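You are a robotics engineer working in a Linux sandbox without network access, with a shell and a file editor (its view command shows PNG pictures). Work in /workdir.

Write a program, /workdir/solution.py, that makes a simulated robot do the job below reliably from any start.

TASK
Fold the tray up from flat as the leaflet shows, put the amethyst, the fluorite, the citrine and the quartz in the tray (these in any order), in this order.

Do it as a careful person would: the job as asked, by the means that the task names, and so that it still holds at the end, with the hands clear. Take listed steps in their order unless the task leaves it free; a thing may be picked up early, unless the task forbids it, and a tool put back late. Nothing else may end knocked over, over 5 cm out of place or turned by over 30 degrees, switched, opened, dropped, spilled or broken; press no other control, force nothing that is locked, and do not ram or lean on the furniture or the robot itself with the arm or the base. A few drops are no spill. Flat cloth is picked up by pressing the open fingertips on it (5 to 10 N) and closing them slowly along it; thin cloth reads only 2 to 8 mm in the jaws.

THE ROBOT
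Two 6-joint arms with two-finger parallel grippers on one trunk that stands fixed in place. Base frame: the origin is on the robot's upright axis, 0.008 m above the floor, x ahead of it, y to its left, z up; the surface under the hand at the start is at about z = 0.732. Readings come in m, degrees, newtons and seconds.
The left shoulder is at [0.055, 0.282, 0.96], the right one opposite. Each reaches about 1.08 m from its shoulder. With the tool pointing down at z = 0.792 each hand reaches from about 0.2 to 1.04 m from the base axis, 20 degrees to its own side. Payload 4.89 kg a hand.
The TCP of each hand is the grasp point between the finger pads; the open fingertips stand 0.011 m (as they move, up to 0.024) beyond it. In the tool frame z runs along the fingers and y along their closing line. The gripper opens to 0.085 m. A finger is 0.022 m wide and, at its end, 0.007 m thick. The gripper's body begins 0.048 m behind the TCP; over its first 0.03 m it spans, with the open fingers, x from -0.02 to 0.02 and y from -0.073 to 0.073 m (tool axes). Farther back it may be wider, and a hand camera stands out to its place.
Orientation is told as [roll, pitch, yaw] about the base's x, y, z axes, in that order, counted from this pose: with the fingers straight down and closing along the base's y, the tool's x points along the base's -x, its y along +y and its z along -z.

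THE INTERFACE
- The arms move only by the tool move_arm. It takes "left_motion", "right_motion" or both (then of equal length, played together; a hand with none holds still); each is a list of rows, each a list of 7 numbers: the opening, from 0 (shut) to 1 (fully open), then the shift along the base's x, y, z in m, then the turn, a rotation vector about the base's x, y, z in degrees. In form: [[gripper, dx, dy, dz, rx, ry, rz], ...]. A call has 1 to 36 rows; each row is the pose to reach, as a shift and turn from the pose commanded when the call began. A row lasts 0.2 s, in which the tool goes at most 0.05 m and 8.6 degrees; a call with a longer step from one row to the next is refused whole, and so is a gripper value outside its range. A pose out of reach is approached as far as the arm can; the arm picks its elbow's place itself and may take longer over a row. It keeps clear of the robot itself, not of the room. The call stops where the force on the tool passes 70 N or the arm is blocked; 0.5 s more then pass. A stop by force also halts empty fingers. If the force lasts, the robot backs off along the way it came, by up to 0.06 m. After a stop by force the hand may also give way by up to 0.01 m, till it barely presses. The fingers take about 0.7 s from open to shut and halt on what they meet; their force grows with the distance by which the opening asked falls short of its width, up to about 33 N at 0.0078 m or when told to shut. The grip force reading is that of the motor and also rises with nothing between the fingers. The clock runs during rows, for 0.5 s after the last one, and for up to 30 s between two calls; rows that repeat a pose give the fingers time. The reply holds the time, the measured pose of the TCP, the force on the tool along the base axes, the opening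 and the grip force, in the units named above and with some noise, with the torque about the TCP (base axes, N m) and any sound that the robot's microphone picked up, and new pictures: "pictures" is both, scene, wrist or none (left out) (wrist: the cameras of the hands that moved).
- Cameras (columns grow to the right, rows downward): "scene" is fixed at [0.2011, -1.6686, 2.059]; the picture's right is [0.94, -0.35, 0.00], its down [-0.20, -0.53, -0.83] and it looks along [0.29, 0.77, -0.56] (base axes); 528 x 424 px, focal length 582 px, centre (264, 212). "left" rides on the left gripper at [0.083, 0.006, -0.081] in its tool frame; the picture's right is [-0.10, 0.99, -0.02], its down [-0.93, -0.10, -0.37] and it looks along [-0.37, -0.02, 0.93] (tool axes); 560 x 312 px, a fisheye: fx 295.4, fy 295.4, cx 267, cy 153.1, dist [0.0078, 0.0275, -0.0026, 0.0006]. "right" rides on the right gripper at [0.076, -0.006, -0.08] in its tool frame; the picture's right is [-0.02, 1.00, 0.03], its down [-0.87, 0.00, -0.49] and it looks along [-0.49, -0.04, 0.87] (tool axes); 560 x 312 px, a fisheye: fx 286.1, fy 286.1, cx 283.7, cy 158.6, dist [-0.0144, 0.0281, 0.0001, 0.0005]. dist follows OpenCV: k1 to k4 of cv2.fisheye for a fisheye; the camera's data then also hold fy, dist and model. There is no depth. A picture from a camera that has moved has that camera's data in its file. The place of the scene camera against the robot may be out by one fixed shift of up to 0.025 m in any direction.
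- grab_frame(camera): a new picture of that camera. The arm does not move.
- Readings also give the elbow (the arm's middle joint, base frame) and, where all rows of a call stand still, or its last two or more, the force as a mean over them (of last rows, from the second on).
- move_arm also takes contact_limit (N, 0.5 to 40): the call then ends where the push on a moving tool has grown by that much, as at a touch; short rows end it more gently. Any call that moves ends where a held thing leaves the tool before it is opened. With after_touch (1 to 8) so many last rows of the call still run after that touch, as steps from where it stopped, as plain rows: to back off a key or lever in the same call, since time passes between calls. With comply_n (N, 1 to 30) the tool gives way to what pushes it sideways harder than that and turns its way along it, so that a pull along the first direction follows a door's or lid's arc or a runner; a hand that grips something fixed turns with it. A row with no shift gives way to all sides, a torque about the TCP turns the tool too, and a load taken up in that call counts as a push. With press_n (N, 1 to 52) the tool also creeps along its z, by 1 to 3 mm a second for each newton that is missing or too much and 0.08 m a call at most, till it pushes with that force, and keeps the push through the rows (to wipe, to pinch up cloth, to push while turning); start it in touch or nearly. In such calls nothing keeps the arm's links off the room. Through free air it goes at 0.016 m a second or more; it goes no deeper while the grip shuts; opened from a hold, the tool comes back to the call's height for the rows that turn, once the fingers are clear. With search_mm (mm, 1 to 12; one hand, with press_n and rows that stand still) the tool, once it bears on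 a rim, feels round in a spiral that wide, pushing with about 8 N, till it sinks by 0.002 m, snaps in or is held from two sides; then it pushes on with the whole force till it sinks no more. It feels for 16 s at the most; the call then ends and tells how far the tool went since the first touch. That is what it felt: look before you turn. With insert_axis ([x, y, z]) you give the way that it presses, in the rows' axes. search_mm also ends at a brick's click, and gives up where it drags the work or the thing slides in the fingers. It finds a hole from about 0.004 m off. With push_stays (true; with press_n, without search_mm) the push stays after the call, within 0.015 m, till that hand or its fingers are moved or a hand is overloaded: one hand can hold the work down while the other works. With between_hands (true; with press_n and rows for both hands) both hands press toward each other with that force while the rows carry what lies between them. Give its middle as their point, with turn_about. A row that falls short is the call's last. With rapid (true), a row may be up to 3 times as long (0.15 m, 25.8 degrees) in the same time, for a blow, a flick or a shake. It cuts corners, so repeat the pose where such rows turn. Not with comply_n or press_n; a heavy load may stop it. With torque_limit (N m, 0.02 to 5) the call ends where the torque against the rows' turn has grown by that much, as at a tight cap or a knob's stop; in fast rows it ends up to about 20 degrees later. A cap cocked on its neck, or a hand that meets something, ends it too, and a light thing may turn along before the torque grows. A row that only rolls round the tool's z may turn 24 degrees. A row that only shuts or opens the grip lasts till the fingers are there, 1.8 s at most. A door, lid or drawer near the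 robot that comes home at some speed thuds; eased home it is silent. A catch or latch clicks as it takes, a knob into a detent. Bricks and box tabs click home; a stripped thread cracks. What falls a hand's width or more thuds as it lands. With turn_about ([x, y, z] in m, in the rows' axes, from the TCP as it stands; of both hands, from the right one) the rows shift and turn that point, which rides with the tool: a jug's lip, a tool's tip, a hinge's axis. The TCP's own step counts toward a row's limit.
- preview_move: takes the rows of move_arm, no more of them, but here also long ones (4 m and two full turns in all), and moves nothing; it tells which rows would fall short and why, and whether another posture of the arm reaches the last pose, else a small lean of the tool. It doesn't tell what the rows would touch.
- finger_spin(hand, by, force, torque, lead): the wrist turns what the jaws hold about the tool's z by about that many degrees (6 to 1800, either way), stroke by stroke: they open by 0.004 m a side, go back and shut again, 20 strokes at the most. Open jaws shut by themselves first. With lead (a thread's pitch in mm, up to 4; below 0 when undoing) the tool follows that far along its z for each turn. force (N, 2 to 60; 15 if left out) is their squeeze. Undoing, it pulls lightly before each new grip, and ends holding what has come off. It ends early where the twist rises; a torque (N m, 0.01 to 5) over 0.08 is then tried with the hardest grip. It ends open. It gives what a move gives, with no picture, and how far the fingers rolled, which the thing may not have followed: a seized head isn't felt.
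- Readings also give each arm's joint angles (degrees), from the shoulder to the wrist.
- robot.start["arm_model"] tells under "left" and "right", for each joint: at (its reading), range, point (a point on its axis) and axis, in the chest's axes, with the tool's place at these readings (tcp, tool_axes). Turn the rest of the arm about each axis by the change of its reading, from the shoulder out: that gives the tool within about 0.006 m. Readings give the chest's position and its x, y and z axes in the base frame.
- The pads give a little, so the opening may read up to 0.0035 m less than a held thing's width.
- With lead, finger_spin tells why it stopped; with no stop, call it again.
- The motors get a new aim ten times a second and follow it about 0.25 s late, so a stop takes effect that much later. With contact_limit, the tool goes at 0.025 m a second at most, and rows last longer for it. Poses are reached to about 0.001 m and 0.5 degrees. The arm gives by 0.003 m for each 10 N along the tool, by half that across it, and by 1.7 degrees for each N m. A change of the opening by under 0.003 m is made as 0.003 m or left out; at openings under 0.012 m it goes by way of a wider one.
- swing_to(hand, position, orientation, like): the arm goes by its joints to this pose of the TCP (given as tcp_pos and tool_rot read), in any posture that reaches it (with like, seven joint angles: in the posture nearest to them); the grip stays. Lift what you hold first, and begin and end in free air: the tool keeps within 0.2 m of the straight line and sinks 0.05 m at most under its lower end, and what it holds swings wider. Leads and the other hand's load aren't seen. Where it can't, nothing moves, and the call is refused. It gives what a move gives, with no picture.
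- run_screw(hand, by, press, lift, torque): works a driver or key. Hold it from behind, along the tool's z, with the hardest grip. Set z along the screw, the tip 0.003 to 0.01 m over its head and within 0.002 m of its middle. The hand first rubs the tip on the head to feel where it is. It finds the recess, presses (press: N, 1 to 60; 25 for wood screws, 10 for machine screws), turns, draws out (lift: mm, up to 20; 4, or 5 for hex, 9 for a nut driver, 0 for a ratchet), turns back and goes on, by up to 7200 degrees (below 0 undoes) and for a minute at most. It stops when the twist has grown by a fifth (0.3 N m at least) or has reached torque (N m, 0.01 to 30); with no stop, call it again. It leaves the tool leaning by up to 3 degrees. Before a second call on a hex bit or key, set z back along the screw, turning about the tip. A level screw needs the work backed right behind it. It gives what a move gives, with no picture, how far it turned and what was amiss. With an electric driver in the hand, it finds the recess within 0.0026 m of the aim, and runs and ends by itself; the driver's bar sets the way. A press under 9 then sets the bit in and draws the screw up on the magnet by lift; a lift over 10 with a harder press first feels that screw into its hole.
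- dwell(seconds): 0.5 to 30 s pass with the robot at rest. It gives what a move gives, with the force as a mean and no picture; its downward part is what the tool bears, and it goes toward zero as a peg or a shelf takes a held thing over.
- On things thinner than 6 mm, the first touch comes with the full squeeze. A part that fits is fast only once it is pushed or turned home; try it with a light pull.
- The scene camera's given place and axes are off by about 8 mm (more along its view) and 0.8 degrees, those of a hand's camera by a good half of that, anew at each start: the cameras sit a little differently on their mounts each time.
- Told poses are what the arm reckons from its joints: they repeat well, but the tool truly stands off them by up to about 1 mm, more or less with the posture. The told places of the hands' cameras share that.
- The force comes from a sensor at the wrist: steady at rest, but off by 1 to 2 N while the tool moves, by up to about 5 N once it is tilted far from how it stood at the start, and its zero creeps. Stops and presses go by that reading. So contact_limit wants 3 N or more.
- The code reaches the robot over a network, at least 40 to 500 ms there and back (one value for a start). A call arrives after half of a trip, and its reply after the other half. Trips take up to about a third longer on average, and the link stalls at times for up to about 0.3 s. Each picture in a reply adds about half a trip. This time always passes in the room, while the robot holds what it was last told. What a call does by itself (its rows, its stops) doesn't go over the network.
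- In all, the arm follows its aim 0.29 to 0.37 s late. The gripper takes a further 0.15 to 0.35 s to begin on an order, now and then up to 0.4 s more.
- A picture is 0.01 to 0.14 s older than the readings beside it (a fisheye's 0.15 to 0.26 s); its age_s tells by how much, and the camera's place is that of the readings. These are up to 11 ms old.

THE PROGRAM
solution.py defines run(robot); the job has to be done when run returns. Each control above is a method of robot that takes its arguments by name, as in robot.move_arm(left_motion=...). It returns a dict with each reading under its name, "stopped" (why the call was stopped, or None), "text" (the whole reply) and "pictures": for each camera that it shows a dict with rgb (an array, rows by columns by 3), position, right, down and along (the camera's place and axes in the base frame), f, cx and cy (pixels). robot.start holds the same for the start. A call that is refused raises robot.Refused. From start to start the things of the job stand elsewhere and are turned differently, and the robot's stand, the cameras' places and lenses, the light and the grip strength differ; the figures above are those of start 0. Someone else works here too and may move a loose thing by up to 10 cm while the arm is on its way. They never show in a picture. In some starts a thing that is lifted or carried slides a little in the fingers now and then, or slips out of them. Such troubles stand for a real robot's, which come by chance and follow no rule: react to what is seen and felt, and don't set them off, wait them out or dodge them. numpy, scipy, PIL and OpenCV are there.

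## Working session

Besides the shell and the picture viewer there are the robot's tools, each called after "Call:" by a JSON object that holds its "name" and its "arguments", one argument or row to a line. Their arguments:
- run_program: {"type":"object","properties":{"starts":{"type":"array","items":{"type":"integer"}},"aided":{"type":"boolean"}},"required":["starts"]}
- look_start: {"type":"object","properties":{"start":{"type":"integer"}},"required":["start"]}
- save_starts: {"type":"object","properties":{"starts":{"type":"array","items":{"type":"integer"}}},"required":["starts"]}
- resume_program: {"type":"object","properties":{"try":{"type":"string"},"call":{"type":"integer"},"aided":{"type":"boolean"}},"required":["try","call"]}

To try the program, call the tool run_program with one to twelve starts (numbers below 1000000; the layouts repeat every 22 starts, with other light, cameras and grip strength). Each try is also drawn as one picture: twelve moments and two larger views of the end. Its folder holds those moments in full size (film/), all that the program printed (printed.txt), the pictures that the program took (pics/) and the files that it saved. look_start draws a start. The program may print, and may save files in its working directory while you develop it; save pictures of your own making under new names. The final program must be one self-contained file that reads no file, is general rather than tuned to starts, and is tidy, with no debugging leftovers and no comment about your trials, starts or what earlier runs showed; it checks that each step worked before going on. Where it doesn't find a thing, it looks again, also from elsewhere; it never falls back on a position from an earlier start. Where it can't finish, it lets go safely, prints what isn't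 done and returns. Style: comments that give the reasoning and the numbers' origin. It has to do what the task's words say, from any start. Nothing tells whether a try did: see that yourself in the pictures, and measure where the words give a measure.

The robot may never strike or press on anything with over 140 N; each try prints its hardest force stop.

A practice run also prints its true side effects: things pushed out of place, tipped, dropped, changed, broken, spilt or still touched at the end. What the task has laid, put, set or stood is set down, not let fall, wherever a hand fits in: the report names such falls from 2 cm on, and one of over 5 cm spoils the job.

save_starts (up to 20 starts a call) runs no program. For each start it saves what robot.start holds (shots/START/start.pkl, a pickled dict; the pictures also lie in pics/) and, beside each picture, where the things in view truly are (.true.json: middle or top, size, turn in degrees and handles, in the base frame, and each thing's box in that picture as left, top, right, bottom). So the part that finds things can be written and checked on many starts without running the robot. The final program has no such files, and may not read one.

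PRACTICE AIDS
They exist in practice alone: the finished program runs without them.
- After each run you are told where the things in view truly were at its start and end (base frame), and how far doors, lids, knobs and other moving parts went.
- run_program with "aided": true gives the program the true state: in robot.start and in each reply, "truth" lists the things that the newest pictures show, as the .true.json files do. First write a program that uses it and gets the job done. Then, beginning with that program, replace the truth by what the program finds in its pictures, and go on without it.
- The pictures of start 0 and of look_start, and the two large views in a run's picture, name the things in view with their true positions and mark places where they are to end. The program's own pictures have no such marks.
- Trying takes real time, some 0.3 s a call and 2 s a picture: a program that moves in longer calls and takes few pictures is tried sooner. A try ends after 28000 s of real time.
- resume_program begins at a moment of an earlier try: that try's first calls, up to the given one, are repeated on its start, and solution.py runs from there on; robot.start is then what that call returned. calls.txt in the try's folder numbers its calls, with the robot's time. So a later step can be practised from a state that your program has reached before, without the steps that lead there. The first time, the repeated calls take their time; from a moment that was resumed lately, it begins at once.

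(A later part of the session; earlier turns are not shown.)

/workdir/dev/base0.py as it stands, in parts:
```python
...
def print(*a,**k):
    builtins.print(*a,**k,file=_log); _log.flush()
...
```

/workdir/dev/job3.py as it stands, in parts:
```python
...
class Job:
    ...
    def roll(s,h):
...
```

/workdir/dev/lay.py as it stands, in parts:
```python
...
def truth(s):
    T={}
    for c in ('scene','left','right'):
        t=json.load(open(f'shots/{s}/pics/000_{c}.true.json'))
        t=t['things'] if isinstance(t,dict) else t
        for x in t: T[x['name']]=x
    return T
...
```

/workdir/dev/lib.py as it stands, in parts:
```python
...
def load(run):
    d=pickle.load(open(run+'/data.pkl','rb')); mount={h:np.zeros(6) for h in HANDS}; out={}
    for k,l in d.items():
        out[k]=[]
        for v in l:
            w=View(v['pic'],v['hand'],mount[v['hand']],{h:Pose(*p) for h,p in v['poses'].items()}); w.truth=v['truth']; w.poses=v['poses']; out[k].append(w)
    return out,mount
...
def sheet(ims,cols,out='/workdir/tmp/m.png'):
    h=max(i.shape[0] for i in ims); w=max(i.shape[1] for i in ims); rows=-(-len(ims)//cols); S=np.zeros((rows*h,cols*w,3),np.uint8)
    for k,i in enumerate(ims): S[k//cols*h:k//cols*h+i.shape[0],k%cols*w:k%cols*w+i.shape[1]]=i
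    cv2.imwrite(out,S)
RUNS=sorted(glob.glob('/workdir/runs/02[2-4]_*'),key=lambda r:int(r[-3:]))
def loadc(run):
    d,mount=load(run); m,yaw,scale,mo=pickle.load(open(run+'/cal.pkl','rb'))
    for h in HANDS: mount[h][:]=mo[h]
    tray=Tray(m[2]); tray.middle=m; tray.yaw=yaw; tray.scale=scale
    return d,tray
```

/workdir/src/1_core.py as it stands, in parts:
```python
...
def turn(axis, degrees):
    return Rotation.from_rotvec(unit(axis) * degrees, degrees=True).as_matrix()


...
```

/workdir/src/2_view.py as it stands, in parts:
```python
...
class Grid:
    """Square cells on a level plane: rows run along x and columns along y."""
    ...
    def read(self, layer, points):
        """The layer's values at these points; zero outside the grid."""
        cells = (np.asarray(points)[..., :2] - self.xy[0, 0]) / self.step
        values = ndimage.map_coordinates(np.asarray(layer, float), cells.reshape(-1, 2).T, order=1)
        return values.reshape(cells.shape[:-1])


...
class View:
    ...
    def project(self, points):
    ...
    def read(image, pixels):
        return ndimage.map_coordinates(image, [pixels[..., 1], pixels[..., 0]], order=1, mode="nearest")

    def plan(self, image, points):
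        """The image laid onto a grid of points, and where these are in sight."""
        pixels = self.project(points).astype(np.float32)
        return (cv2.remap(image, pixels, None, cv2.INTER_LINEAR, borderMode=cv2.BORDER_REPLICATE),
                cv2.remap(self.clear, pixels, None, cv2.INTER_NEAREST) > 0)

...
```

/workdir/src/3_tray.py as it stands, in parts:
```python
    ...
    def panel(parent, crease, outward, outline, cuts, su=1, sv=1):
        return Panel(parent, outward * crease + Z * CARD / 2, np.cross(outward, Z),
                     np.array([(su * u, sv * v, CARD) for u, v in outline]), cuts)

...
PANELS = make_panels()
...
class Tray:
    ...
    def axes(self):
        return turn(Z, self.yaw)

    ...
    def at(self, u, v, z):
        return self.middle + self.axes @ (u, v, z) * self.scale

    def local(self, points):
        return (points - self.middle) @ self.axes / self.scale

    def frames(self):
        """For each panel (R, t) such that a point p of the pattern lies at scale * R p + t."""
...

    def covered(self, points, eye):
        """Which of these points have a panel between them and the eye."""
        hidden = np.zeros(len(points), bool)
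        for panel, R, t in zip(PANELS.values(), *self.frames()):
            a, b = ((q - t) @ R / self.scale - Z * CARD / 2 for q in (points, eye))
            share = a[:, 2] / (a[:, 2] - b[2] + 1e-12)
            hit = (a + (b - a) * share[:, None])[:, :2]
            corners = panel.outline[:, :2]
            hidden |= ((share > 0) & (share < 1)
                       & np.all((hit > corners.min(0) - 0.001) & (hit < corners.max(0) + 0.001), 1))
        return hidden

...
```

View /workdir/tmp/m.png

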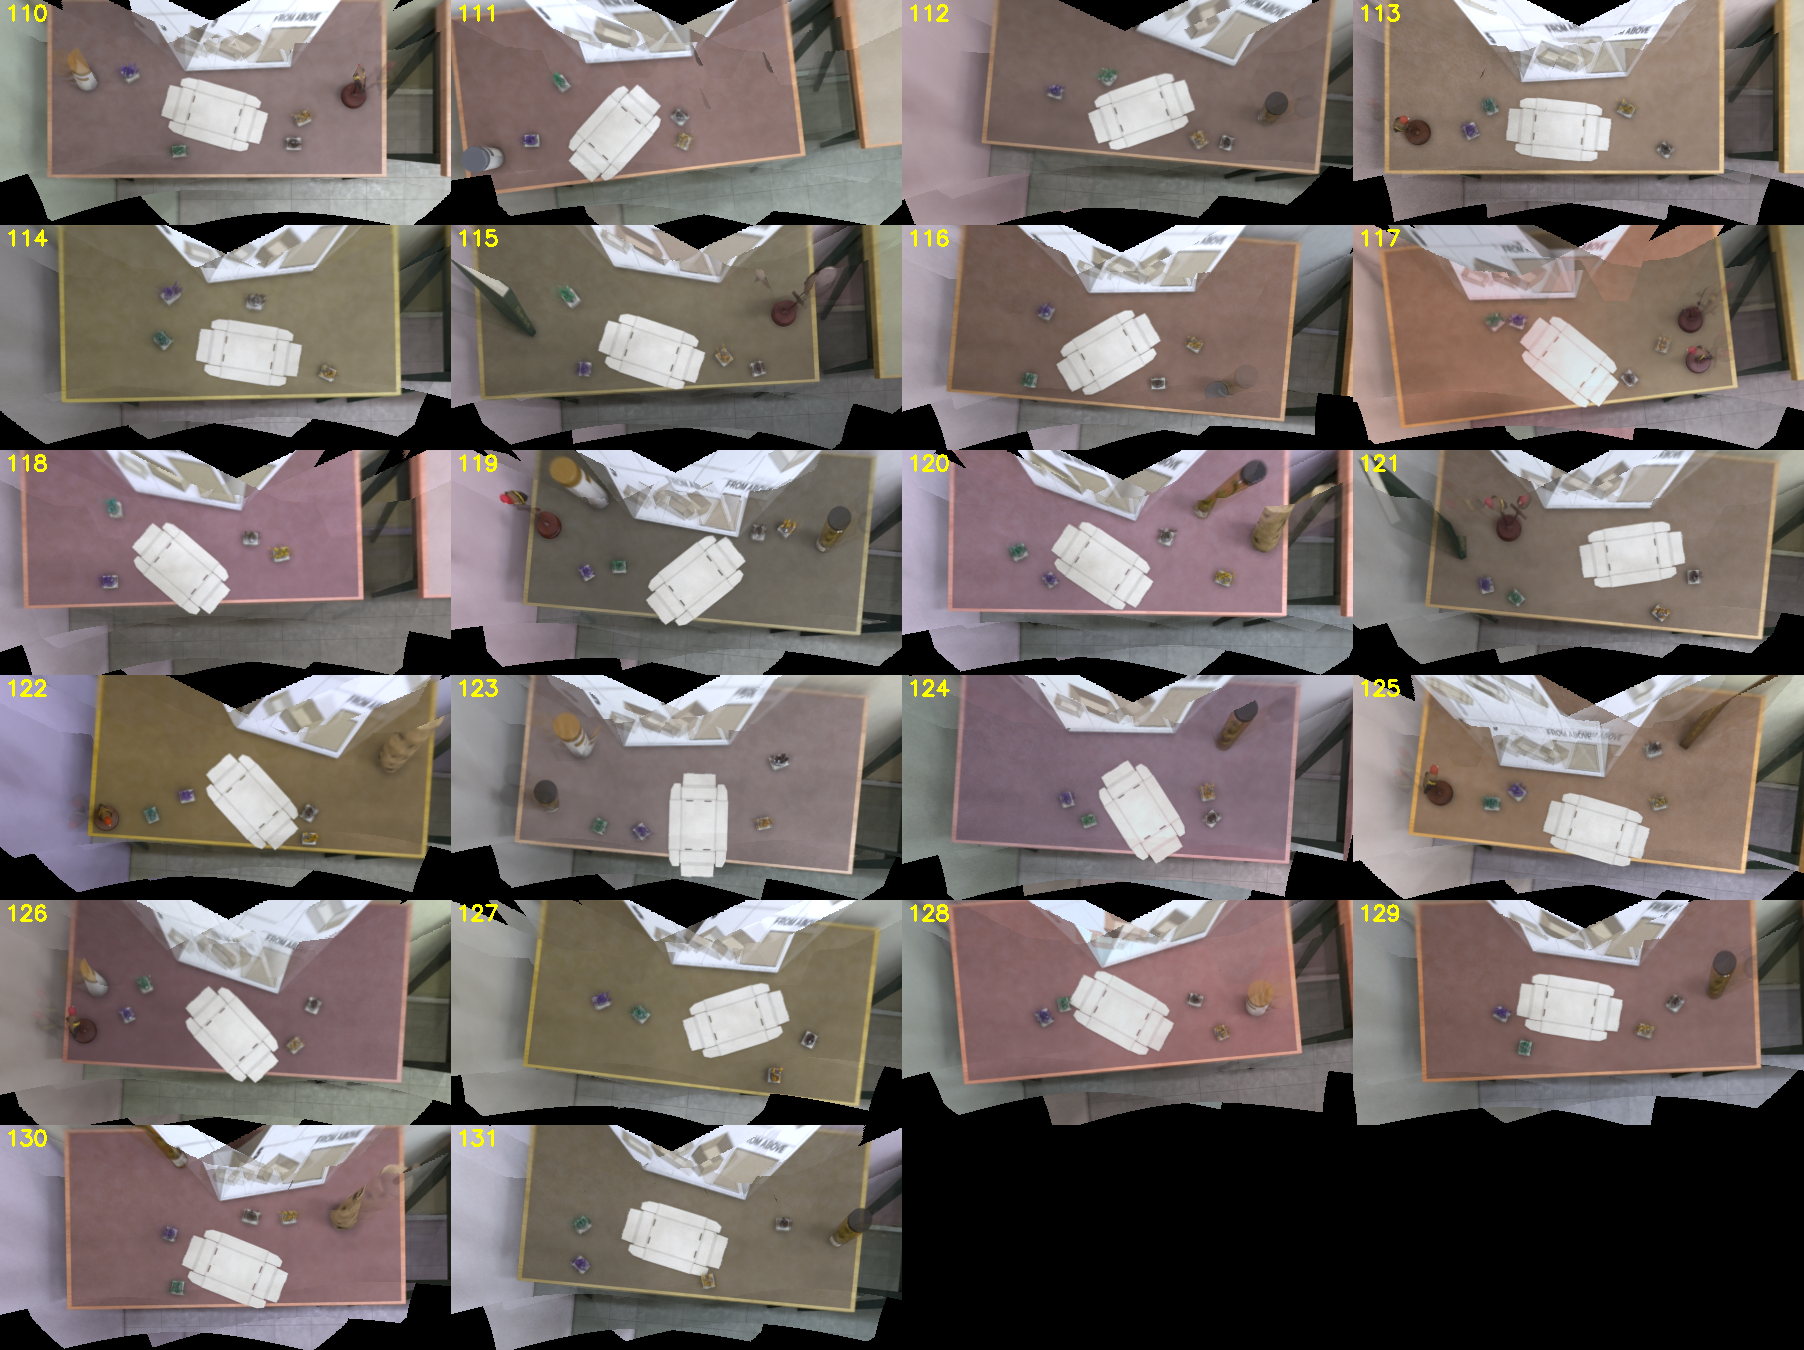

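```bash
cd /workdir/dev && cat > t5.py <<'E'
from lib import *
for run in RUNS:
    d=pickle.load(open(run+'/data.pkl','rb')); first={}; moved=[]
    seq=d['survey']+d['calib'][:2]+d['amethyst']+d['fluorite']+d['calib'][2:]+d['citrine']+d['quartz']
    for k,v in enumerate(seq):
        for n in ('tray','amethyst','fluorite','citrine','quartz'):
            if n in v['truth']:
                c=np.array(v['truth'][n]['centre'])
                if n in first and np.linalg.norm(c-first[n])>0.003: moved.append((k,n,(c-first[n]).round(3)))
                first[n]=c
    T=seq[-1]['truth']
    print(run[-3:],*[(np.array(T[n]['size'])*1e3).astype(int) for n in ('amethyst','fluorite','citrine','quartz')],moved)
E
python3 t5.py
cat > t6.py <<'E'
from lib import *
ims=[]
for r,k in ((116,1),(116,0),(119,3),(122,3),(117,3),(121,2),(125,3),(128,2),(115,3)):
    d,tray=loadc(glob.glob(f'/workdir/runs/02[2-4]_start{r}')[0]); v=d['survey'][k]
    col=np.log(cv2.GaussianBlur(v.rgb,(0,0),1)+10)
    rough=np.sqrt(np.sum(np.square(np.gradient(col,axis=(0,1))),axis=(0,3)))
    print(r,np.percentile(rough,[10,30,50]))
    ims+= [cv2.applyColorMap(np.clip(rough/0.1*255,0,255).astype(np.uint8),cv2.COLORMAP_JET)]
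sheet(ims,3)
E
python3 t6.py
```

```text
110 [53 45 43] [53 45 43] [54 46 43] [55 47 41] []
111 [55 47 44] [52 44 43] [55 47 44] [53 45 41] []
112 [51 44 42] [53 45 43] [58 49 46] [51 44 39] []
113 [57 48 46] [53 45 43] [57 48 45] [52 44 41] []
114 [57 49 46] [58 49 47] [57 48 45] [57 49 41] []
115 [54 46 44] [57 48 47] [58 49 46] [54 46 41] []
116 [51 43 41] [52 44 43] [50 43 40] [53 45 41] []
117 [54 46 43] [55 47 45] [51 44 41] [55 47 44] []
118 [56 48 45] [52 44 43] [58 49 47] [54 46 41] []
119 [50 43 41] [51 43 42] [51 44 41] [53 45 40] []
120 [50 43 40] [57 49 47] [57 49 46] [55 47 39] []
121 [55 47 44] [52 45 43] [54 46 43] [52 44 41] []
122 [54 46 43] [53 45 44] [52 44 42] [55 47 43] []
123 [55 47 45] [53 45 44] [52 44 41] [57 49 41] []
124 [54 46 43] [51 43 42] [55 47 44] [55 47 40] []
125 [58 49 47] [57 49 47] [53 45 43] [56 47 39] []
126 [50 43 40] [50 42 41] [53 45 42] [54 46 39] []
127 [57 48 46] [57 48 47] [55 47 44] [55 47 39] []
128 [58 50 47] [51 43 42] [51 44 41] [50 43 39] []
129 [53 45 43] [54 46 44] [54 46 44] [54 46 43] []
130 [51 43 41] [54 46 44] [52 44 41] [58 49 39] []
131 [57 49 46] [56 48 46] [55 47 44] [51 43 43] []
116 [0.005 0.009 0.014]
116 [0.005 0.008 0.013]
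119 [0.004 0.007 0.012]
122 [0.003 0.007 0.011]
117 [0.004 0.007 0.012]
121 [0.004 0.006 0.01 ]
125 [0.006 0.011 0.016]
128 [0.003 0.006 0.008]
115 [0.004 0.007 0.012]
```

View /workdir/tmp/m.png

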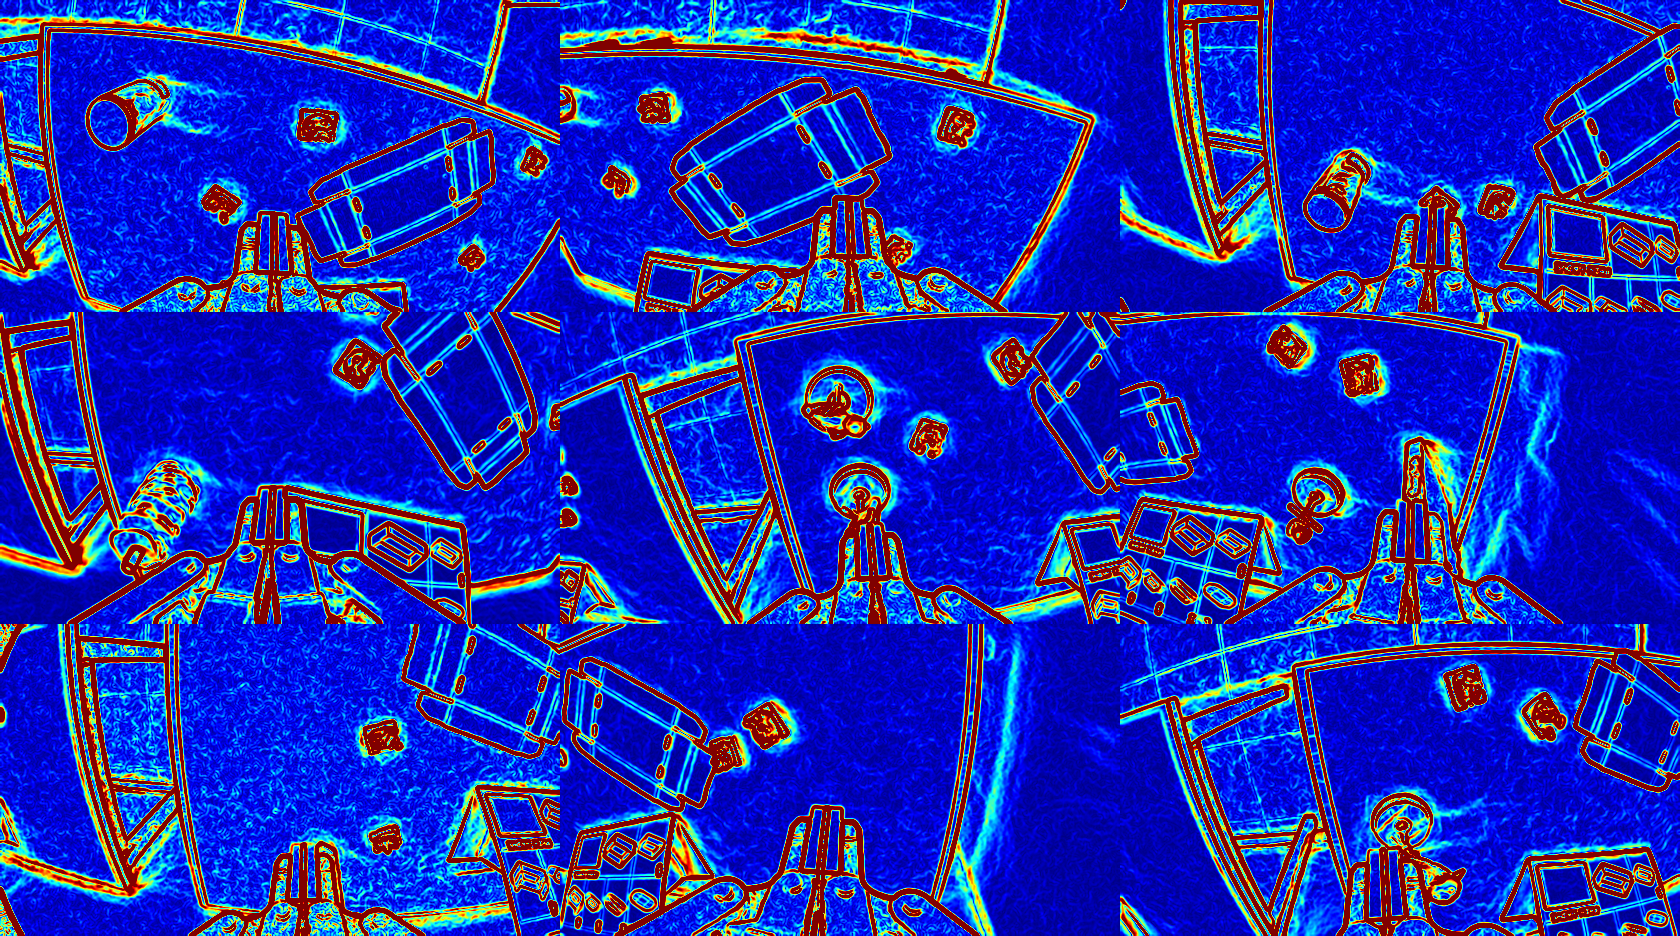

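```bash
cd /workdir && cat > src/4_table.py <<'E'


# ---------------------------------------------------------------- the table and what is on it

RIM = 0.017                             # width of the lighter wooden rim round the top
MOUNT = np.array([0.054, 0.046, 0.012])  # the pale block under a mineral, give or take 8 %
MINERAL_TOP, MINERAL_RADIUS = 0.048, 0.038
TALL = 0.27                             # the leaflet; nothing else on the table stands higher


class Table:
    """The table's front edge, where its top is bare, and where minerals and other things stand."""

    def __init__(self, views, tray):
        self.z = tray.middle[2]
        self.grid = Grid((0.85, 0), (0.45, 0.9), 0.003)  # all that the arms can reach
        self.find_edge(views, tray)
        self.sort_out(views, tray)

    def inside(self, points):
        """How far behind the front edge these points lie."""
        return np.asarray(points)[..., :2] @ self.inward[:2] - self.edge

    def find_edge(self, views, tray):
        """Seeks the line where the top gives way to the lighter rim, with another change of colour
        a rim's width nearer to the robot."""
        lighter, change, count = np.zeros((3, *self.grid.shape))
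        for view in views:
            rgb, clear = view.plan(view.rgb, self.grid.at(self.z))
            rise = -np.gradient(cv2.GaussianBlur(np.log(rgb + 10), (0, 0), 0.8), axis=0)
            lighter += clear * rise[..., 0] / (np.abs(rise[..., 0]) + 0.1)
            change += clear * (1 - 0.1 / (np.abs(rise).max(2) + 0.1))
            count += clear
        lighter, change = lighter / np.maximum(count, 1), change / np.maximum(count, 1)
        best = -np.inf
        for angle in np.arange(-20, 20, 0.25):
            inward, along = turn(Z, angle).T[:2]
            edges = tray.middle @ inward - np.arange(0, 0.4, 0.001)
            lines = edges[:, None, None] * inward + np.linspace(-0.45, 0.45, 90)[:, None] * along
            score = (self.grid.read(lighter, lines + RIM * inward) + 0.5 * self.grid.read(change, lines)).mean(1)
            if score.max() > best:
                best, self.edge = score.max(), edges[score.argmax()]
                self.angle, self.inward, self.along = angle, inward, along

    def bare_pixels(self, view, tray):
        """The pixels that show the bare top: large patches without an outline in them, of the
        colour that is commonest behind the front edge. Shadows are too soft to make outlines."""
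        colour = np.log(cv2.GaussianBlur(view.rgb, (0, 0), 1) + 10)
        rough = np.sqrt(np.sum(np.square(np.gradient(colour, axis=(0, 1))), axis=(0, 3)))
        cells = self.grid.at(self.z)[::3, ::3]
        sample, clear = view.plan(np.dstack([colour, rough]), cells)
        clear &= (np.abs(self.inside(cells) - 0.18) < 0.15) & (np.abs(cells[..., 1]) < 0.5) & (tray.gap(cells) > 0.03)
        if clear.sum() < 50:
            return np.zeros(rough.shape, bool)
        *usual, grain = np.median(sample[clear], 0)
        outline = max(0.05, 3.5 * grain)
        patches, count = ndimage.label(ndimage.binary_erosion((rough < outline) & (view.clear > 0), iterations=2))
        bare = np.zeros(rough.shape, bool)
        for number in np.flatnonzero(np.bincount(patches.ravel())[1:] > 2500) + 1:
            off = np.median(colour[patches == number], 0) - usual
            if np.ptp(off) < 0.1 and abs(off.mean()) < 0.4:
                bare |= patches == number
        return ndimage.binary_dilation(bare, iterations=5)  # back to the outlines' middles

    def sort_out(self, views, tray):
        """A place is bare if any view sees the top there. What is left over, apart from the tray,
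        is a mineral if it is small, low and stands free, and otherwise something to keep off."""
        grid, cells = self.grid, self.grid.at(self.z)
        masks = [self.bare_pixels(view, tray) for view in views]
        bare = np.zeros(grid.shape, bool)
        for view, mask in zip(views, masks):
            share, clear = view.plan(mask.astype(np.float32), cells)
            bare |= clear & (share > 0.5)
        on_tray = tray.gap(cells) < 0.004
        patches = ndimage.label((bare | on_tray) & (self.inside(cells) > RIM))[0]
        free = patches == np.bincount(patches.ravel())[1:].argmax() + 1
        top = cv2.fillConvexPoly(np.zeros(grid.shape, np.uint8),
                                 cv2.convexHull(cv2.findNonZero(free.astype(np.uint8))), 1) > 0
        taken = ndimage.binary_opening(top & ~free, iterations=3)
        depth = ndimage.distance_transform_edt(taken) * grid.step
        ring = 0.055 * np.array([turn(Z, angle) @ X for angle in range(0, 360, 15)])
        masks = [(mask | tray.silhouette(view)) * view.clear for view, mask in zip(views, masks)]
        found = []
        for point in cells[(depth == ndimage.maximum_filter(depth, 15)) & (depth > 0.016) & (depth < 0.036)]:
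            open_share = 1 - grid.read(taken, point + ring).mean()
            above = point + Z * np.linspace(0.06, 0.1, 5)[:, None]
            seen_through = np.max([view.read(mask, view.project(above)) for view, mask in zip(views, masks)], 0)
            found.append((open_share + seen_through.mean(), open_share, seen_through.mean(), grid.read(depth, point), point))
        self.found = []
        for f in sorted(found, key=lambda f: -f[0]):
            if all(np.linalg.norm(f[-1] - g[-1]) > 0.04 for g in self.found):
                self.found.append(f)
        self.top, self.taken, self.free = top, taken, free
E
python3 - <<'E'
s=open('/workdir/src/3_tray.py').read()
s=s.replace('''    def covered(self, points, eye):''','''    def outlines(self):
        return [self.scale * panel.outline @ R.T + t for panel, R, t in zip(PANELS.values(), *self.frames())]

    def gap(self, points):
        """How far these points lie from the tray, seen from above."""
        points, gaps = self.local(points)[..., :2], []
        for outline in self.outlines():
            corners = self.local(outline)[:, :2]
            gaps.append(np.linalg.norm(points - np.clip(points, corners.min(0), corners.max(0)), axis=-1))
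        return np.min(gaps, 0)

    def silhouette(self, view):
        mask = np.zeros(view.light.shape, np.uint8)
        for outline in self.outlines():
            if np.all((outline - view.eye) @ view.axes[:, 2] > 0):
                border = np.linspace(outline, np.roll(outline, -1, 0), 8, axis=1).reshape(-1, 3)
                cv2.fillPoly(mask, [view.project(border).round().astype(np.int32)], 1)
        return ndimage.binary_dilation(mask, iterations=2)

    def covered(self, points, eye):''')
open('/workdir/src/3_tray.py','w').write(s)
E
cd dev; cat > t7.py <<'E'
from lib import *
ims=[]; MIN=('amethyst','fluorite','citrine','quartz')
for run in RUNS:
    d,tray=loadc(run); t0=time.process_time(); tb=Table(d['survey']+d['calib'],tray); dt=time.process_time()-t0
    T=d['quartz'][0].truth; g=tb.grid
    im=np.zeros((*g.shape,3),np.uint8); im[tb.top]=80; im[tb.free]=(60,130,60); im[tb.taken]=(200,200,255); im[np.abs(tb.inside(g.xy))<0.002]=(0,255,255)
    out=[]
    for f in tb.found:
        e=[np.linalg.norm(f[-1][:2]-T[n]['centre'][:2]) for n in MIN]
        out.append((f'{min(e)*1e3:.0f}mm' if min(e)<0.03 else 'X')+f':{f[1]:.1f},{f[2]:.1f},{f[3]*1e3:.0f}')
        cv2.circle(im,tuple(((f[-1][:2]-g.xy[0,0])/g.step).astype(int)[::-1]),4,(0,0,255),-1)
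    print(run[-3:],f'{dt:.1f}s {tb.angle} {tb.edge:.3f}',*out)
    im=cv2.resize(im[::-1,::-1].copy(),None,fx=.72,fy=.72,interpolation=cv2.INTER_AREA); cv2.putText(im,run[-3:],(5,20),0,.7,(0,255,255),2); ims.append(im)
sheet(ims,4)
E
python3 t7.py
```

```text
110 1.3s 0.0 0.587 1mm:1.0,1.0,21 4mm:1.0,1.0,21 3mm:1.0,1.0,21 12mm:1.0,1.0,23 X:1.0,0.0,16
111 1.1s 7.0 0.607 3mm:1.0,1.0,23 3mm:1.0,1.0,24 5mm:1.0,1.0,19 8mm:1.0,1.0,21
112 1.3s -5.25 0.668 7mm:1.0,1.0,20 1mm:1.0,1.0,24 6mm:1.0,1.0,18 8mm:1.0,1.0,23 X:0.9,0.0,27
113 1.1s 0.0 0.602 3mm:1.0,1.0,22 7mm:1.0,1.0,21 3mm:1.0,1.0,17 3mm:1.0,0.9,19 X:0.9,0.0,31
114 1.2s 1.25 0.601 4mm:1.0,1.0,22 2mm:1.0,1.0,23 8mm:1.0,1.0,23 3mm:1.0,1.0,23
115 1.2s 3.0 0.638 7mm:1.0,1.0,24 4mm:1.0,1.0,24 9mm:1.0,1.0,22 12mm:1.0,1.0,23 X:0.9,0.0,28 X:0.8,0.0,20
116 1.1s -5.25 0.564 2mm:1.0,1.0,20 8mm:1.0,1.0,21 11mm:1.0,1.0,20 8mm:1.0,1.0,21 X:1.0,0.0,18
117 1.1s 7.0 0.564 7mm:1.0,1.0,23 5mm:1.0,1.0,18 5mm:1.0,1.0,25 5mm:1.0,1.0,20 X:1.0,0.0,25
118 1.3s 1.5 0.683 5mm:1.0,1.0,22 11mm:1.0,1.0,22 9mm:1.0,1.0,21 13mm:1.0,1.0,18 X:0.9,0.0,0
119 1.2s -5.25 0.619 4mm:1.0,1.0,21 4mm:1.0,1.0,22 8mm:1.0,1.0,26 20mm:1.0,1.0,23 X:0.9,0.0,26 X:0.8,0.0,27
120 1.2s -0.75 0.641 5mm:1.0,1.0,23 9mm:1.0,1.0,25 10mm:1.0,1.0,19 17mm:1.0,1.0,19 X:0.8,0.3,17 X:0.9,0.0,21 X:0.9,0.0,30
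121 1.2s -5.5 0.607 4mm:1.0,1.0,25 12mm:1.0,1.0,19 9mm:1.0,1.0,21 0mm:1.0,1.0,22 X:0.9,0.0,19 X:0.9,0.0,20 X:0.8,0.0,21
122 1.1s -3.75 0.615 10mm:1.0,1.0,27 6mm:1.0,1.0,20 3mm:1.0,1.0,23 4mm:1.0,1.0,22 X:0.9,0.0,34 X:0.9,0.0,23
123 1.1s -5.5 0.563 6mm:1.0,1.0,24 11mm:1.0,1.0,17 10mm:1.0,1.0,20 6mm:1.0,1.0,23 X:0.9,0.0,22 X:0.9,0.0,17 X:0.8,0.0,28
124 1.1s -3.75 0.581 7mm:1.0,1.0,18 5mm:1.0,1.0,19 4mm:1.0,1.0,19 4mm:1.0,1.0,22 X:0.9,0.0,34
125 1.1s -6.75 0.574 1mm:1.0,1.0,20 1mm:1.0,1.0,21 3mm:1.0,1.0,23 3mm:1.0,1.0,23
126 1.2s -3.5 0.606 2mm:1.0,1.0,23 6mm:1.0,1.0,21 5mm:1.0,1.0,23
127 1.1s -6.75 0.552 3mm:1.0,1.0,24 4mm:1.0,1.0,26 7mm:1.0,1.0,21 6mm:1.0,1.0,24
128 1.1s 5.25 0.617 2mm:1.0,1.0,22 8mm:1.0,1.0,21 4mm:1.0,1.0,18 16mm:1.0,1.0,17 X:0.8,0.0,34
129 1.2s 2.25 0.593 3mm:1.0,1.0,21 5mm:1.0,1.0,21 1mm:1.0,1.0,20 5mm:1.0,1.0,23 X:1.0,0.0,21 X:0.9,0.0,31
130 1.1s 1.0 0.568 3mm:1.0,1.0,22 5mm:1.0,1.0,20 2mm:1.0,1.0,19 8mm:1.0,1.0,21 X:0.8,0.0,22
131 1.1s -5.5 0.612 6mm:1.0,1.0,19 4mm:1.0,1.0,27 6mm:1.0,1.0,21 8mm:1.0,1.0,22 X:0.8,0.0,31
```

View /workdir/tmp/m.png

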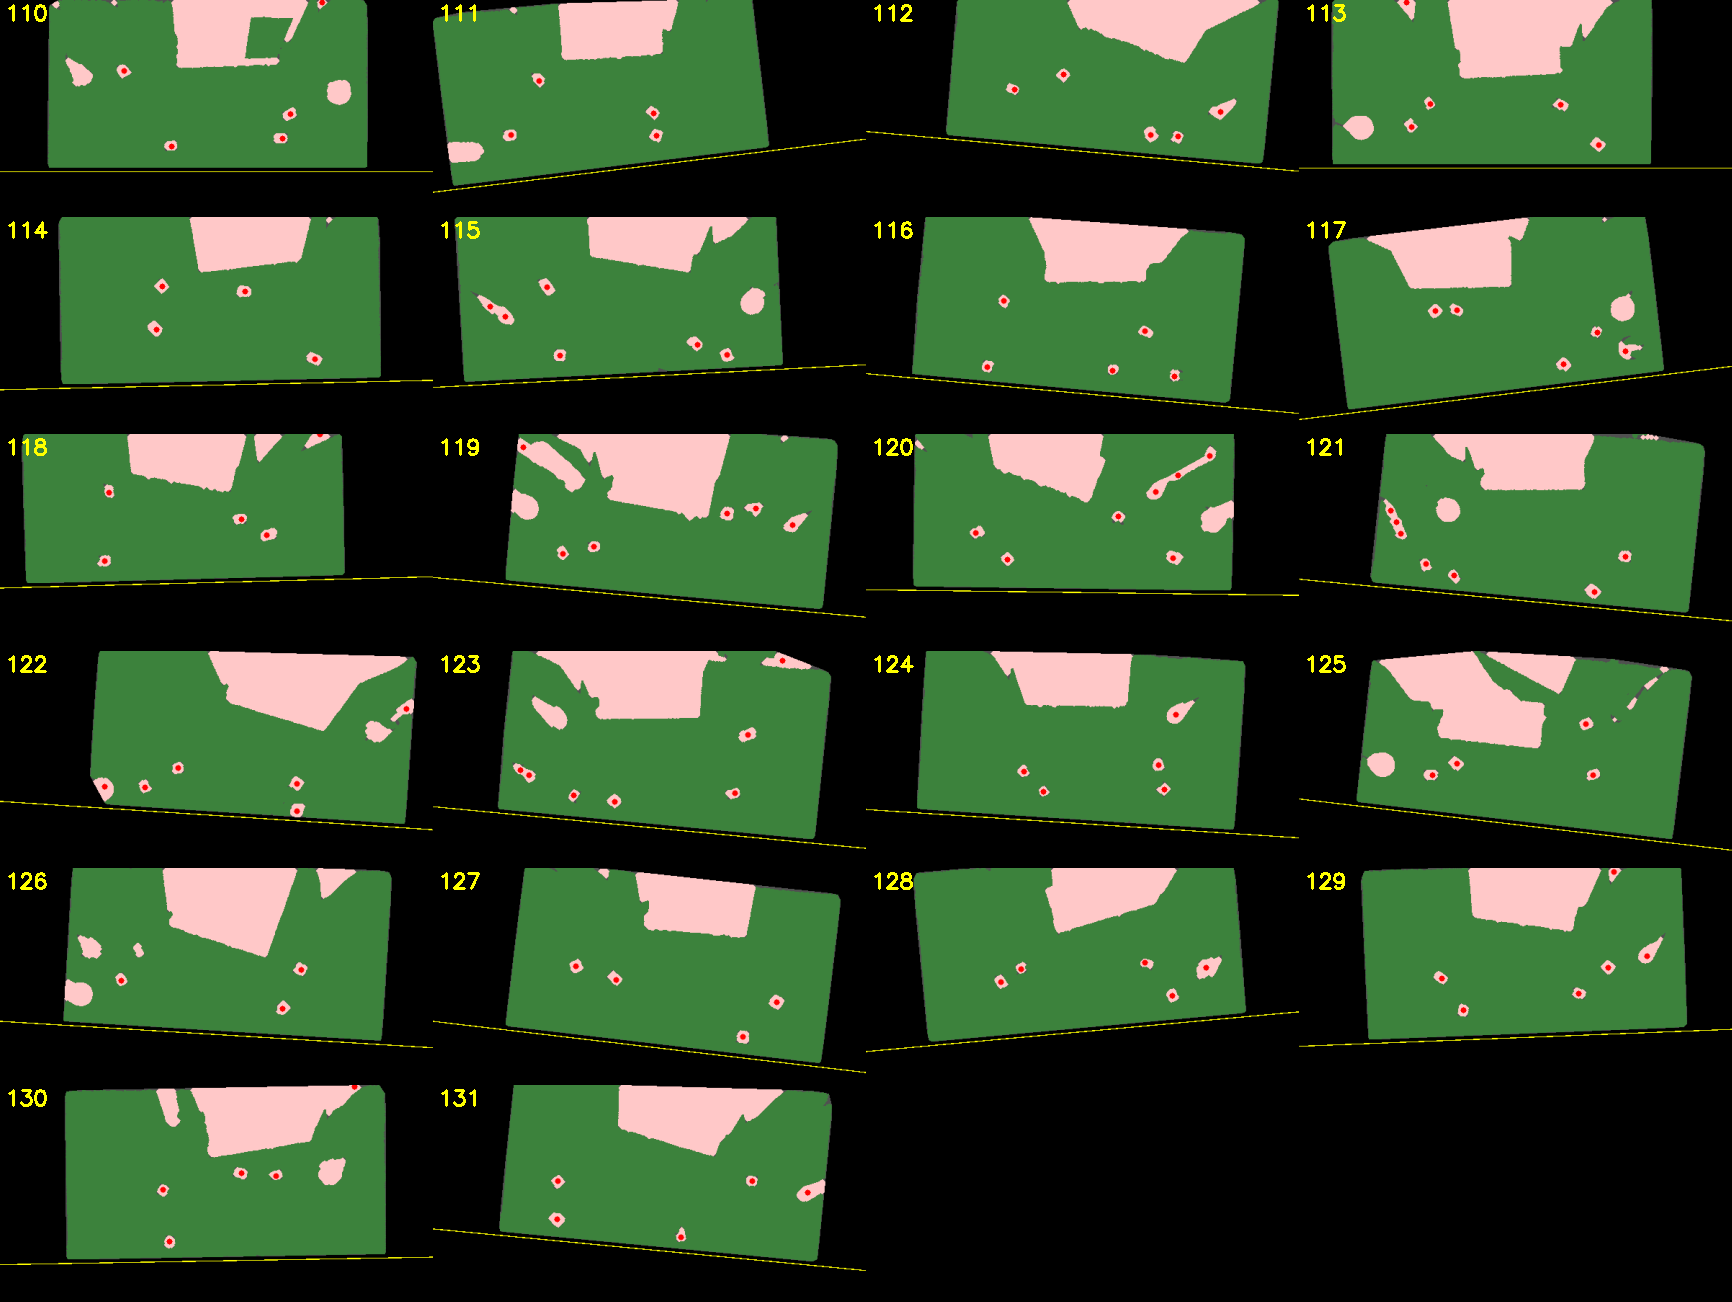

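```bash
cd /workdir && python3 - <<'E'
s=open('/workdir/src/4_table.py').read()
s=s.replace("(np.abs(self.inside(cells) - 0.18) < 0.15)","(np.abs(self.inside(cells) - 0.16) < 0.13)")
s=s.replace('''        patches, count = ndimage.label(ndimage.binary_erosion((rough < outline) & (view.clear > 0), iterations=2))
        bare = np.zeros(rough.shape, bool)
        for number in np.flatnonzero(np.bincount(patches.ravel())[1:] > 2500) + 1:
''','''        patches = ndimage.label(ndimage.binary_erosion((rough < outline) & (view.clear > 0), iterations=2))[0]
        columns, rows = view.project(cells[clear]).astype(int).T
        bare = np.zeros(rough.shape, bool)
        for number in np.flatnonzero(np.bincount(patches[rows, columns])[1:] > 50) + 1:
''')
s=s.replace("return ndimage.binary_dilation(bare, iterations=5)  # back to the outlines' middles","return ndimage.binary_dilation(bare, iterations=3)")
s=s.replace("on_tray = tray.gap(cells) < 0.004","on_tray = tray.gap(cells) < 0.002")
s=s.replace('''        patches = ndimage.label((bare | on_tray) & (self.inside(cells) > RIM))[0]
        free = patches == np.bincount(patches.ravel())[1:].argmax() + 1
        top = cv2.fillConvexPoly(np.zeros(grid.shape, np.uint8),
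                                 cv2.convexHull(cv2.findNonZero(free.astype(np.uint8))), 1) > 0
''','''        top = cv2.fillConvexPoly(np.zeros(grid.shape, np.uint8),
                                 cv2.convexHull(cv2.findNonZero(bare.astype(np.uint8))), 1) > 0
        top &= self.inside(cells) > RIM
        free = bare | on_tray
''')
open('/workdir/src/4_table.py','w').write(s)
E
cd dev; python3 t7.py
```

```text
110 1.2s 0.0 0.587 3mm:1.0,1.0,24 4mm:1.0,1.0,24 4mm:1.0,1.0,26 8mm:1.0,1.0,28 X:1.0,0.0,18
111 1.1s 7.0 0.607 3mm:1.0,1.0,27 3mm:1.0,1.0,27 8mm:1.0,1.0,23 12mm:1.0,1.0,26
112 1.2s -5.25 0.668 0mm:1.0,1.0,24 4mm:1.0,1.0,28 7mm:1.0,1.0,24 5mm:1.0,1.0,26 X:0.9,0.0,30
113 1.1s 0.0 0.602 3mm:1.0,1.0,24 7mm:1.0,1.0,24 4mm:1.0,1.0,22 3mm:1.0,0.8,23 X:0.9,0.0,34
114 1.1s 1.25 0.601 4mm:1.0,1.0,25 2mm:1.0,1.0,28 12mm:1.0,1.0,28 5mm:1.0,1.0,30
115 1.1s 3.0 0.638 2mm:1.0,1.0,27 4mm:1.0,1.0,30 9mm:1.0,1.0,25 14mm:1.0,1.0,28 X:0.9,0.0,32 X:0.8,0.0,25
116 1.1s -5.25 0.564 5mm:1.0,1.0,24 5mm:1.0,1.0,26 4mm:1.0,1.0,23 4mm:1.0,1.0,25 X:1.0,0.0,22
117 1.1s 7.0 0.564 4mm:1.0,1.0,27 4mm:1.0,1.0,24 4mm:1.0,1.0,28 6mm:1.0,1.0,23 X:0.9,0.0,30 X:0.7,0.0,35
118 1.1s 1.5 0.683 3mm:1.0,1.0,24 9mm:1.0,1.0,27 9mm:1.0,1.0,27 11mm:1.0,1.0,27 X:1.0,0.0,21
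119 1.1s -5.25 0.619 3mm:1.0,1.0,27 5mm:1.0,1.0,30 18mm:1.0,1.0,30 4mm:1.0,0.9,24 X:0.9,0.0,30
120 1.1s -0.75 0.641 1mm:1.0,1.0,25 1mm:1.0,1.0,28 8mm:1.0,1.0,24 13mm:1.0,1.0,24 X:0.8,0.4,19 X:0.8,0.4,17 X:0.9,0.0,25 X:0.9,0.0,32
121 1.1s -5.5 0.607 3mm:1.0,1.0,30 13mm:1.0,1.0,23 4mm:1.0,1.0,25 3mm:1.0,1.0,27 X:0.8,0.0,24 X:0.8,0.0,24 X:0.7,0.0,24
122 1.1s -3.75 0.615 5mm:1.0,1.0,27 6mm:1.0,1.0,24 5mm:1.0,1.0,27 4mm:1.0,0.9,27 X:0.9,0.0,34 X:0.9,0.0,27 X:0.7,0.0,18
123 1.1s -5.5 0.563 6mm:1.0,1.0,27 9mm:1.0,1.0,22 3mm:1.0,1.0,24 3mm:1.0,1.0,27 X:0.9,0.0,20 X:0.8,0.1,22 X:0.9,0.0,22 X:0.9,0.0,26 X:0.8,0.0,16 X:0.6,0.0,21
124 1.1s -3.75 0.581 5mm:1.0,1.0,22 4mm:1.0,1.0,21 4mm:1.0,1.0,24 4mm:1.0,1.0,26
125 1.1s -6.75 0.574 1mm:1.0,1.0,24 11mm:1.0,1.0,26 2mm:1.0,1.0,28 2mm:1.0,1.0,28 X:0.9,0.0,17
126 1.1s -3.5 0.606 1mm:1.0,1.0,27 6mm:1.0,1.0,26 5mm:1.0,1.0,28 16mm:1.0,1.0,22
127 1.1s -6.75 0.552 4mm:1.0,1.0,28 3mm:1.0,1.0,28 6mm:1.0,1.0,24 4mm:1.0,1.0,28 X:1.0,0.0,16
128 1.1s 5.25 0.617 9mm:1.0,1.0,25 8mm:1.0,1.0,24 6mm:1.0,1.0,21 8mm:1.0,1.0,22
129 1.1s 2.25 0.593 3mm:1.0,1.0,26 5mm:1.0,1.0,25 1mm:1.0,1.0,23 5mm:1.0,1.0,28 X:0.8,0.0,35
130 1.0s 1.0 0.568 3mm:1.0,1.0,25 2mm:1.0,1.0,24 2mm:1.0,1.0,24 7mm:1.0,1.0,26
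131 1.1s -5.5 0.612 6mm:1.0,1.0,21 4mm:1.0,1.0,30 4mm:1.0,1.0,25 4mm:1.0,1.0,27 X:0.8,0.0,34
```

View /workdir/tmp/m.png

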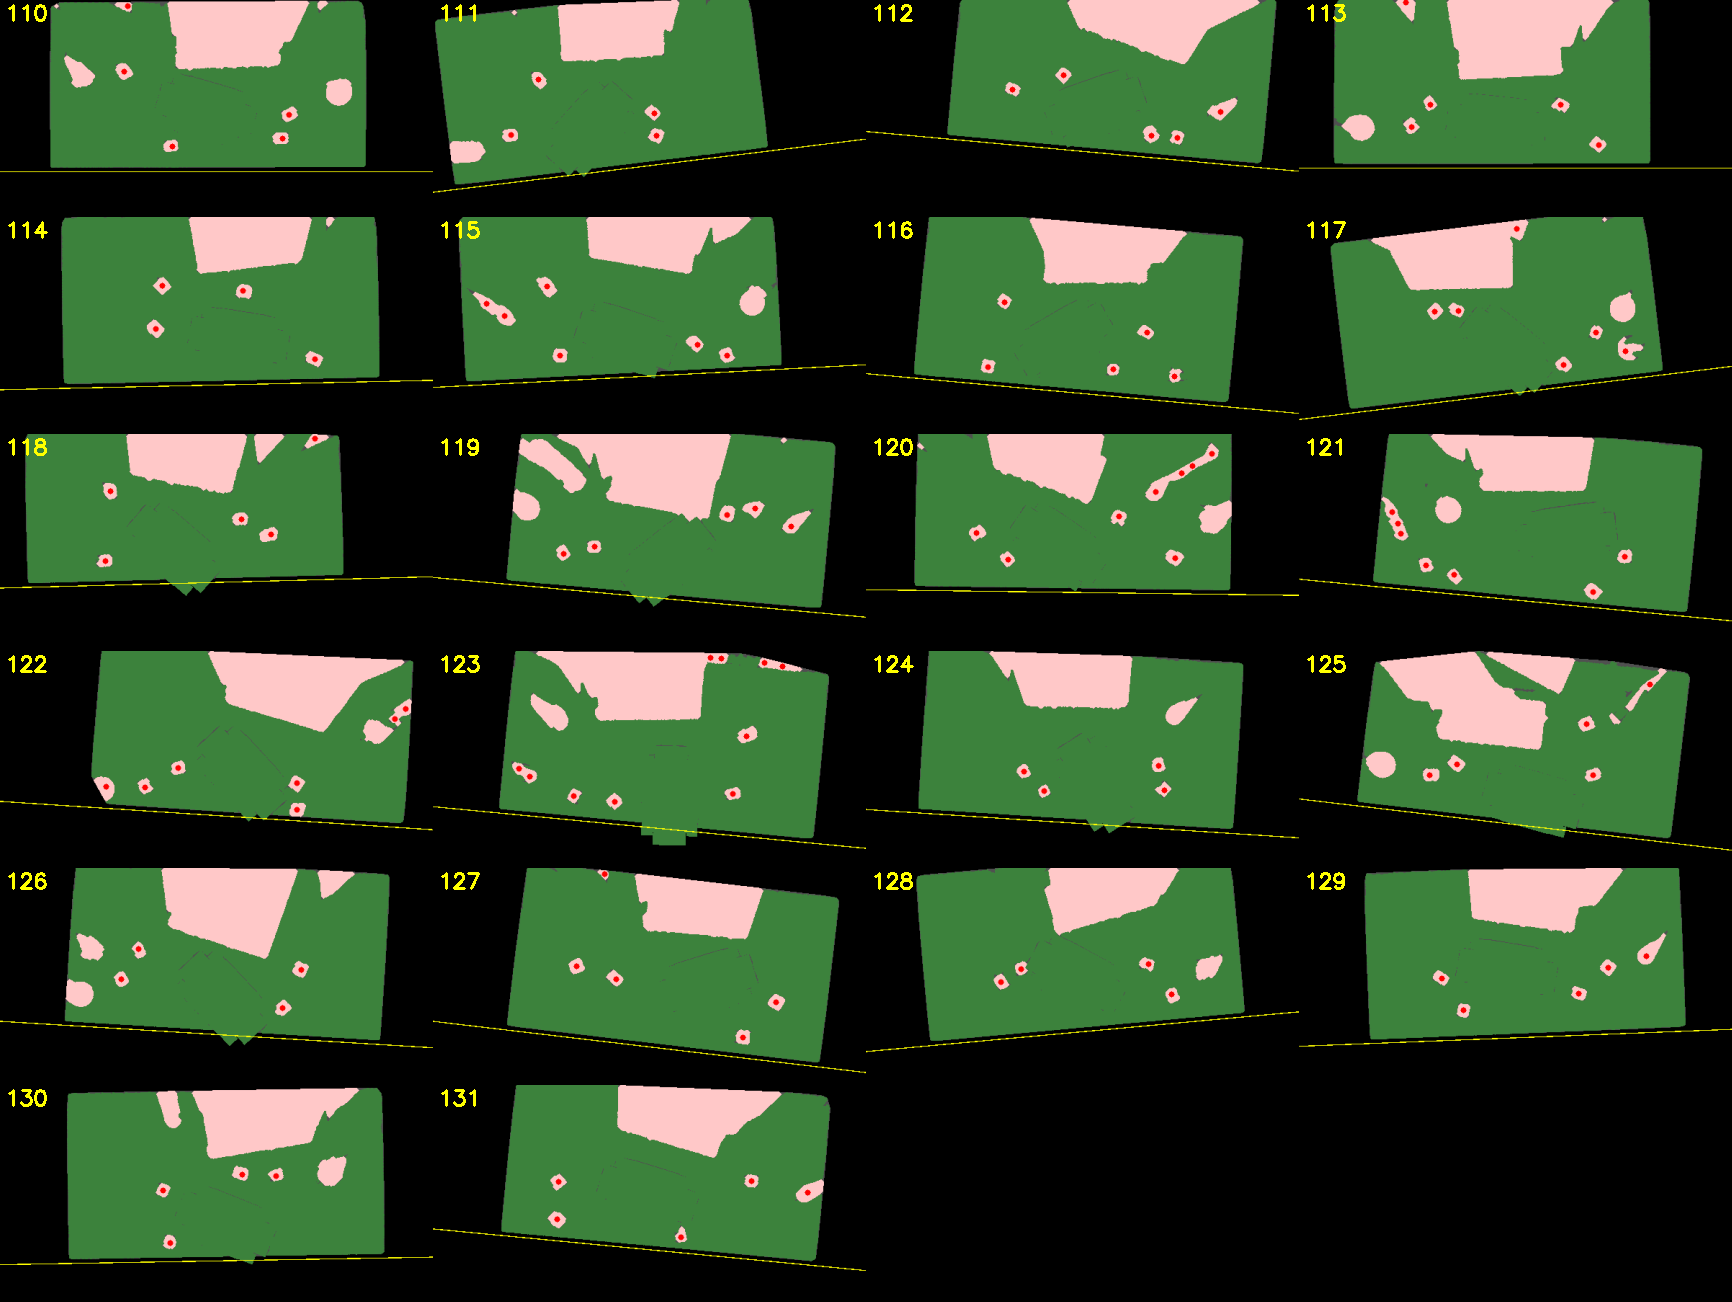

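```bash
cd /workdir/dev; cat > t8.py <<'E'
from lib import *
ims=[]; MIN=('amethyst','fluorite','citrine','quartz')
for run in RUNS[::3]:
    d,tray=loadc(run)
    for n in MIN:
        v=d[n][0]; T=v.truth[n]; c=np.r_[T['centre'][:2],tray.middle[2]]; R=turn(Z,T['yaw']); a,b=np.array(T['size'][:2])/2
        p=v.project(c+Z*0.012).astype(int); s=2.1; h=50
        im=cv2.getRectSubPix(np.asarray(v.picture['rgb'])[...,::-1].copy(),(2*h,2*h),(float(p[0])-.5,float(p[1])-.5)); im=cv2.resize(im,None,fx=s,fy=s,interpolation=cv2.INTER_CUBIC)
        im=np.clip(im*(110/np.median(im[...,2])),0,255).astype(np.uint8)
        for z,col in ((0,(255,0,0)),(0.012,(0,0,255))):
            for q in [(a,b),(a,-b),(-a,-b),(-a,b)]:
                w=(v.project(c+R@(*q,z))-p+h+.5)*s-.5; cv2.circle(im,tuple(np.round(w*16).astype(int)),16,col,-1,cv2.LINE_AA,4)
        ims.append(im)
sheet(ims,8)
E
python3 t8.py
```

```text
(no output)
```

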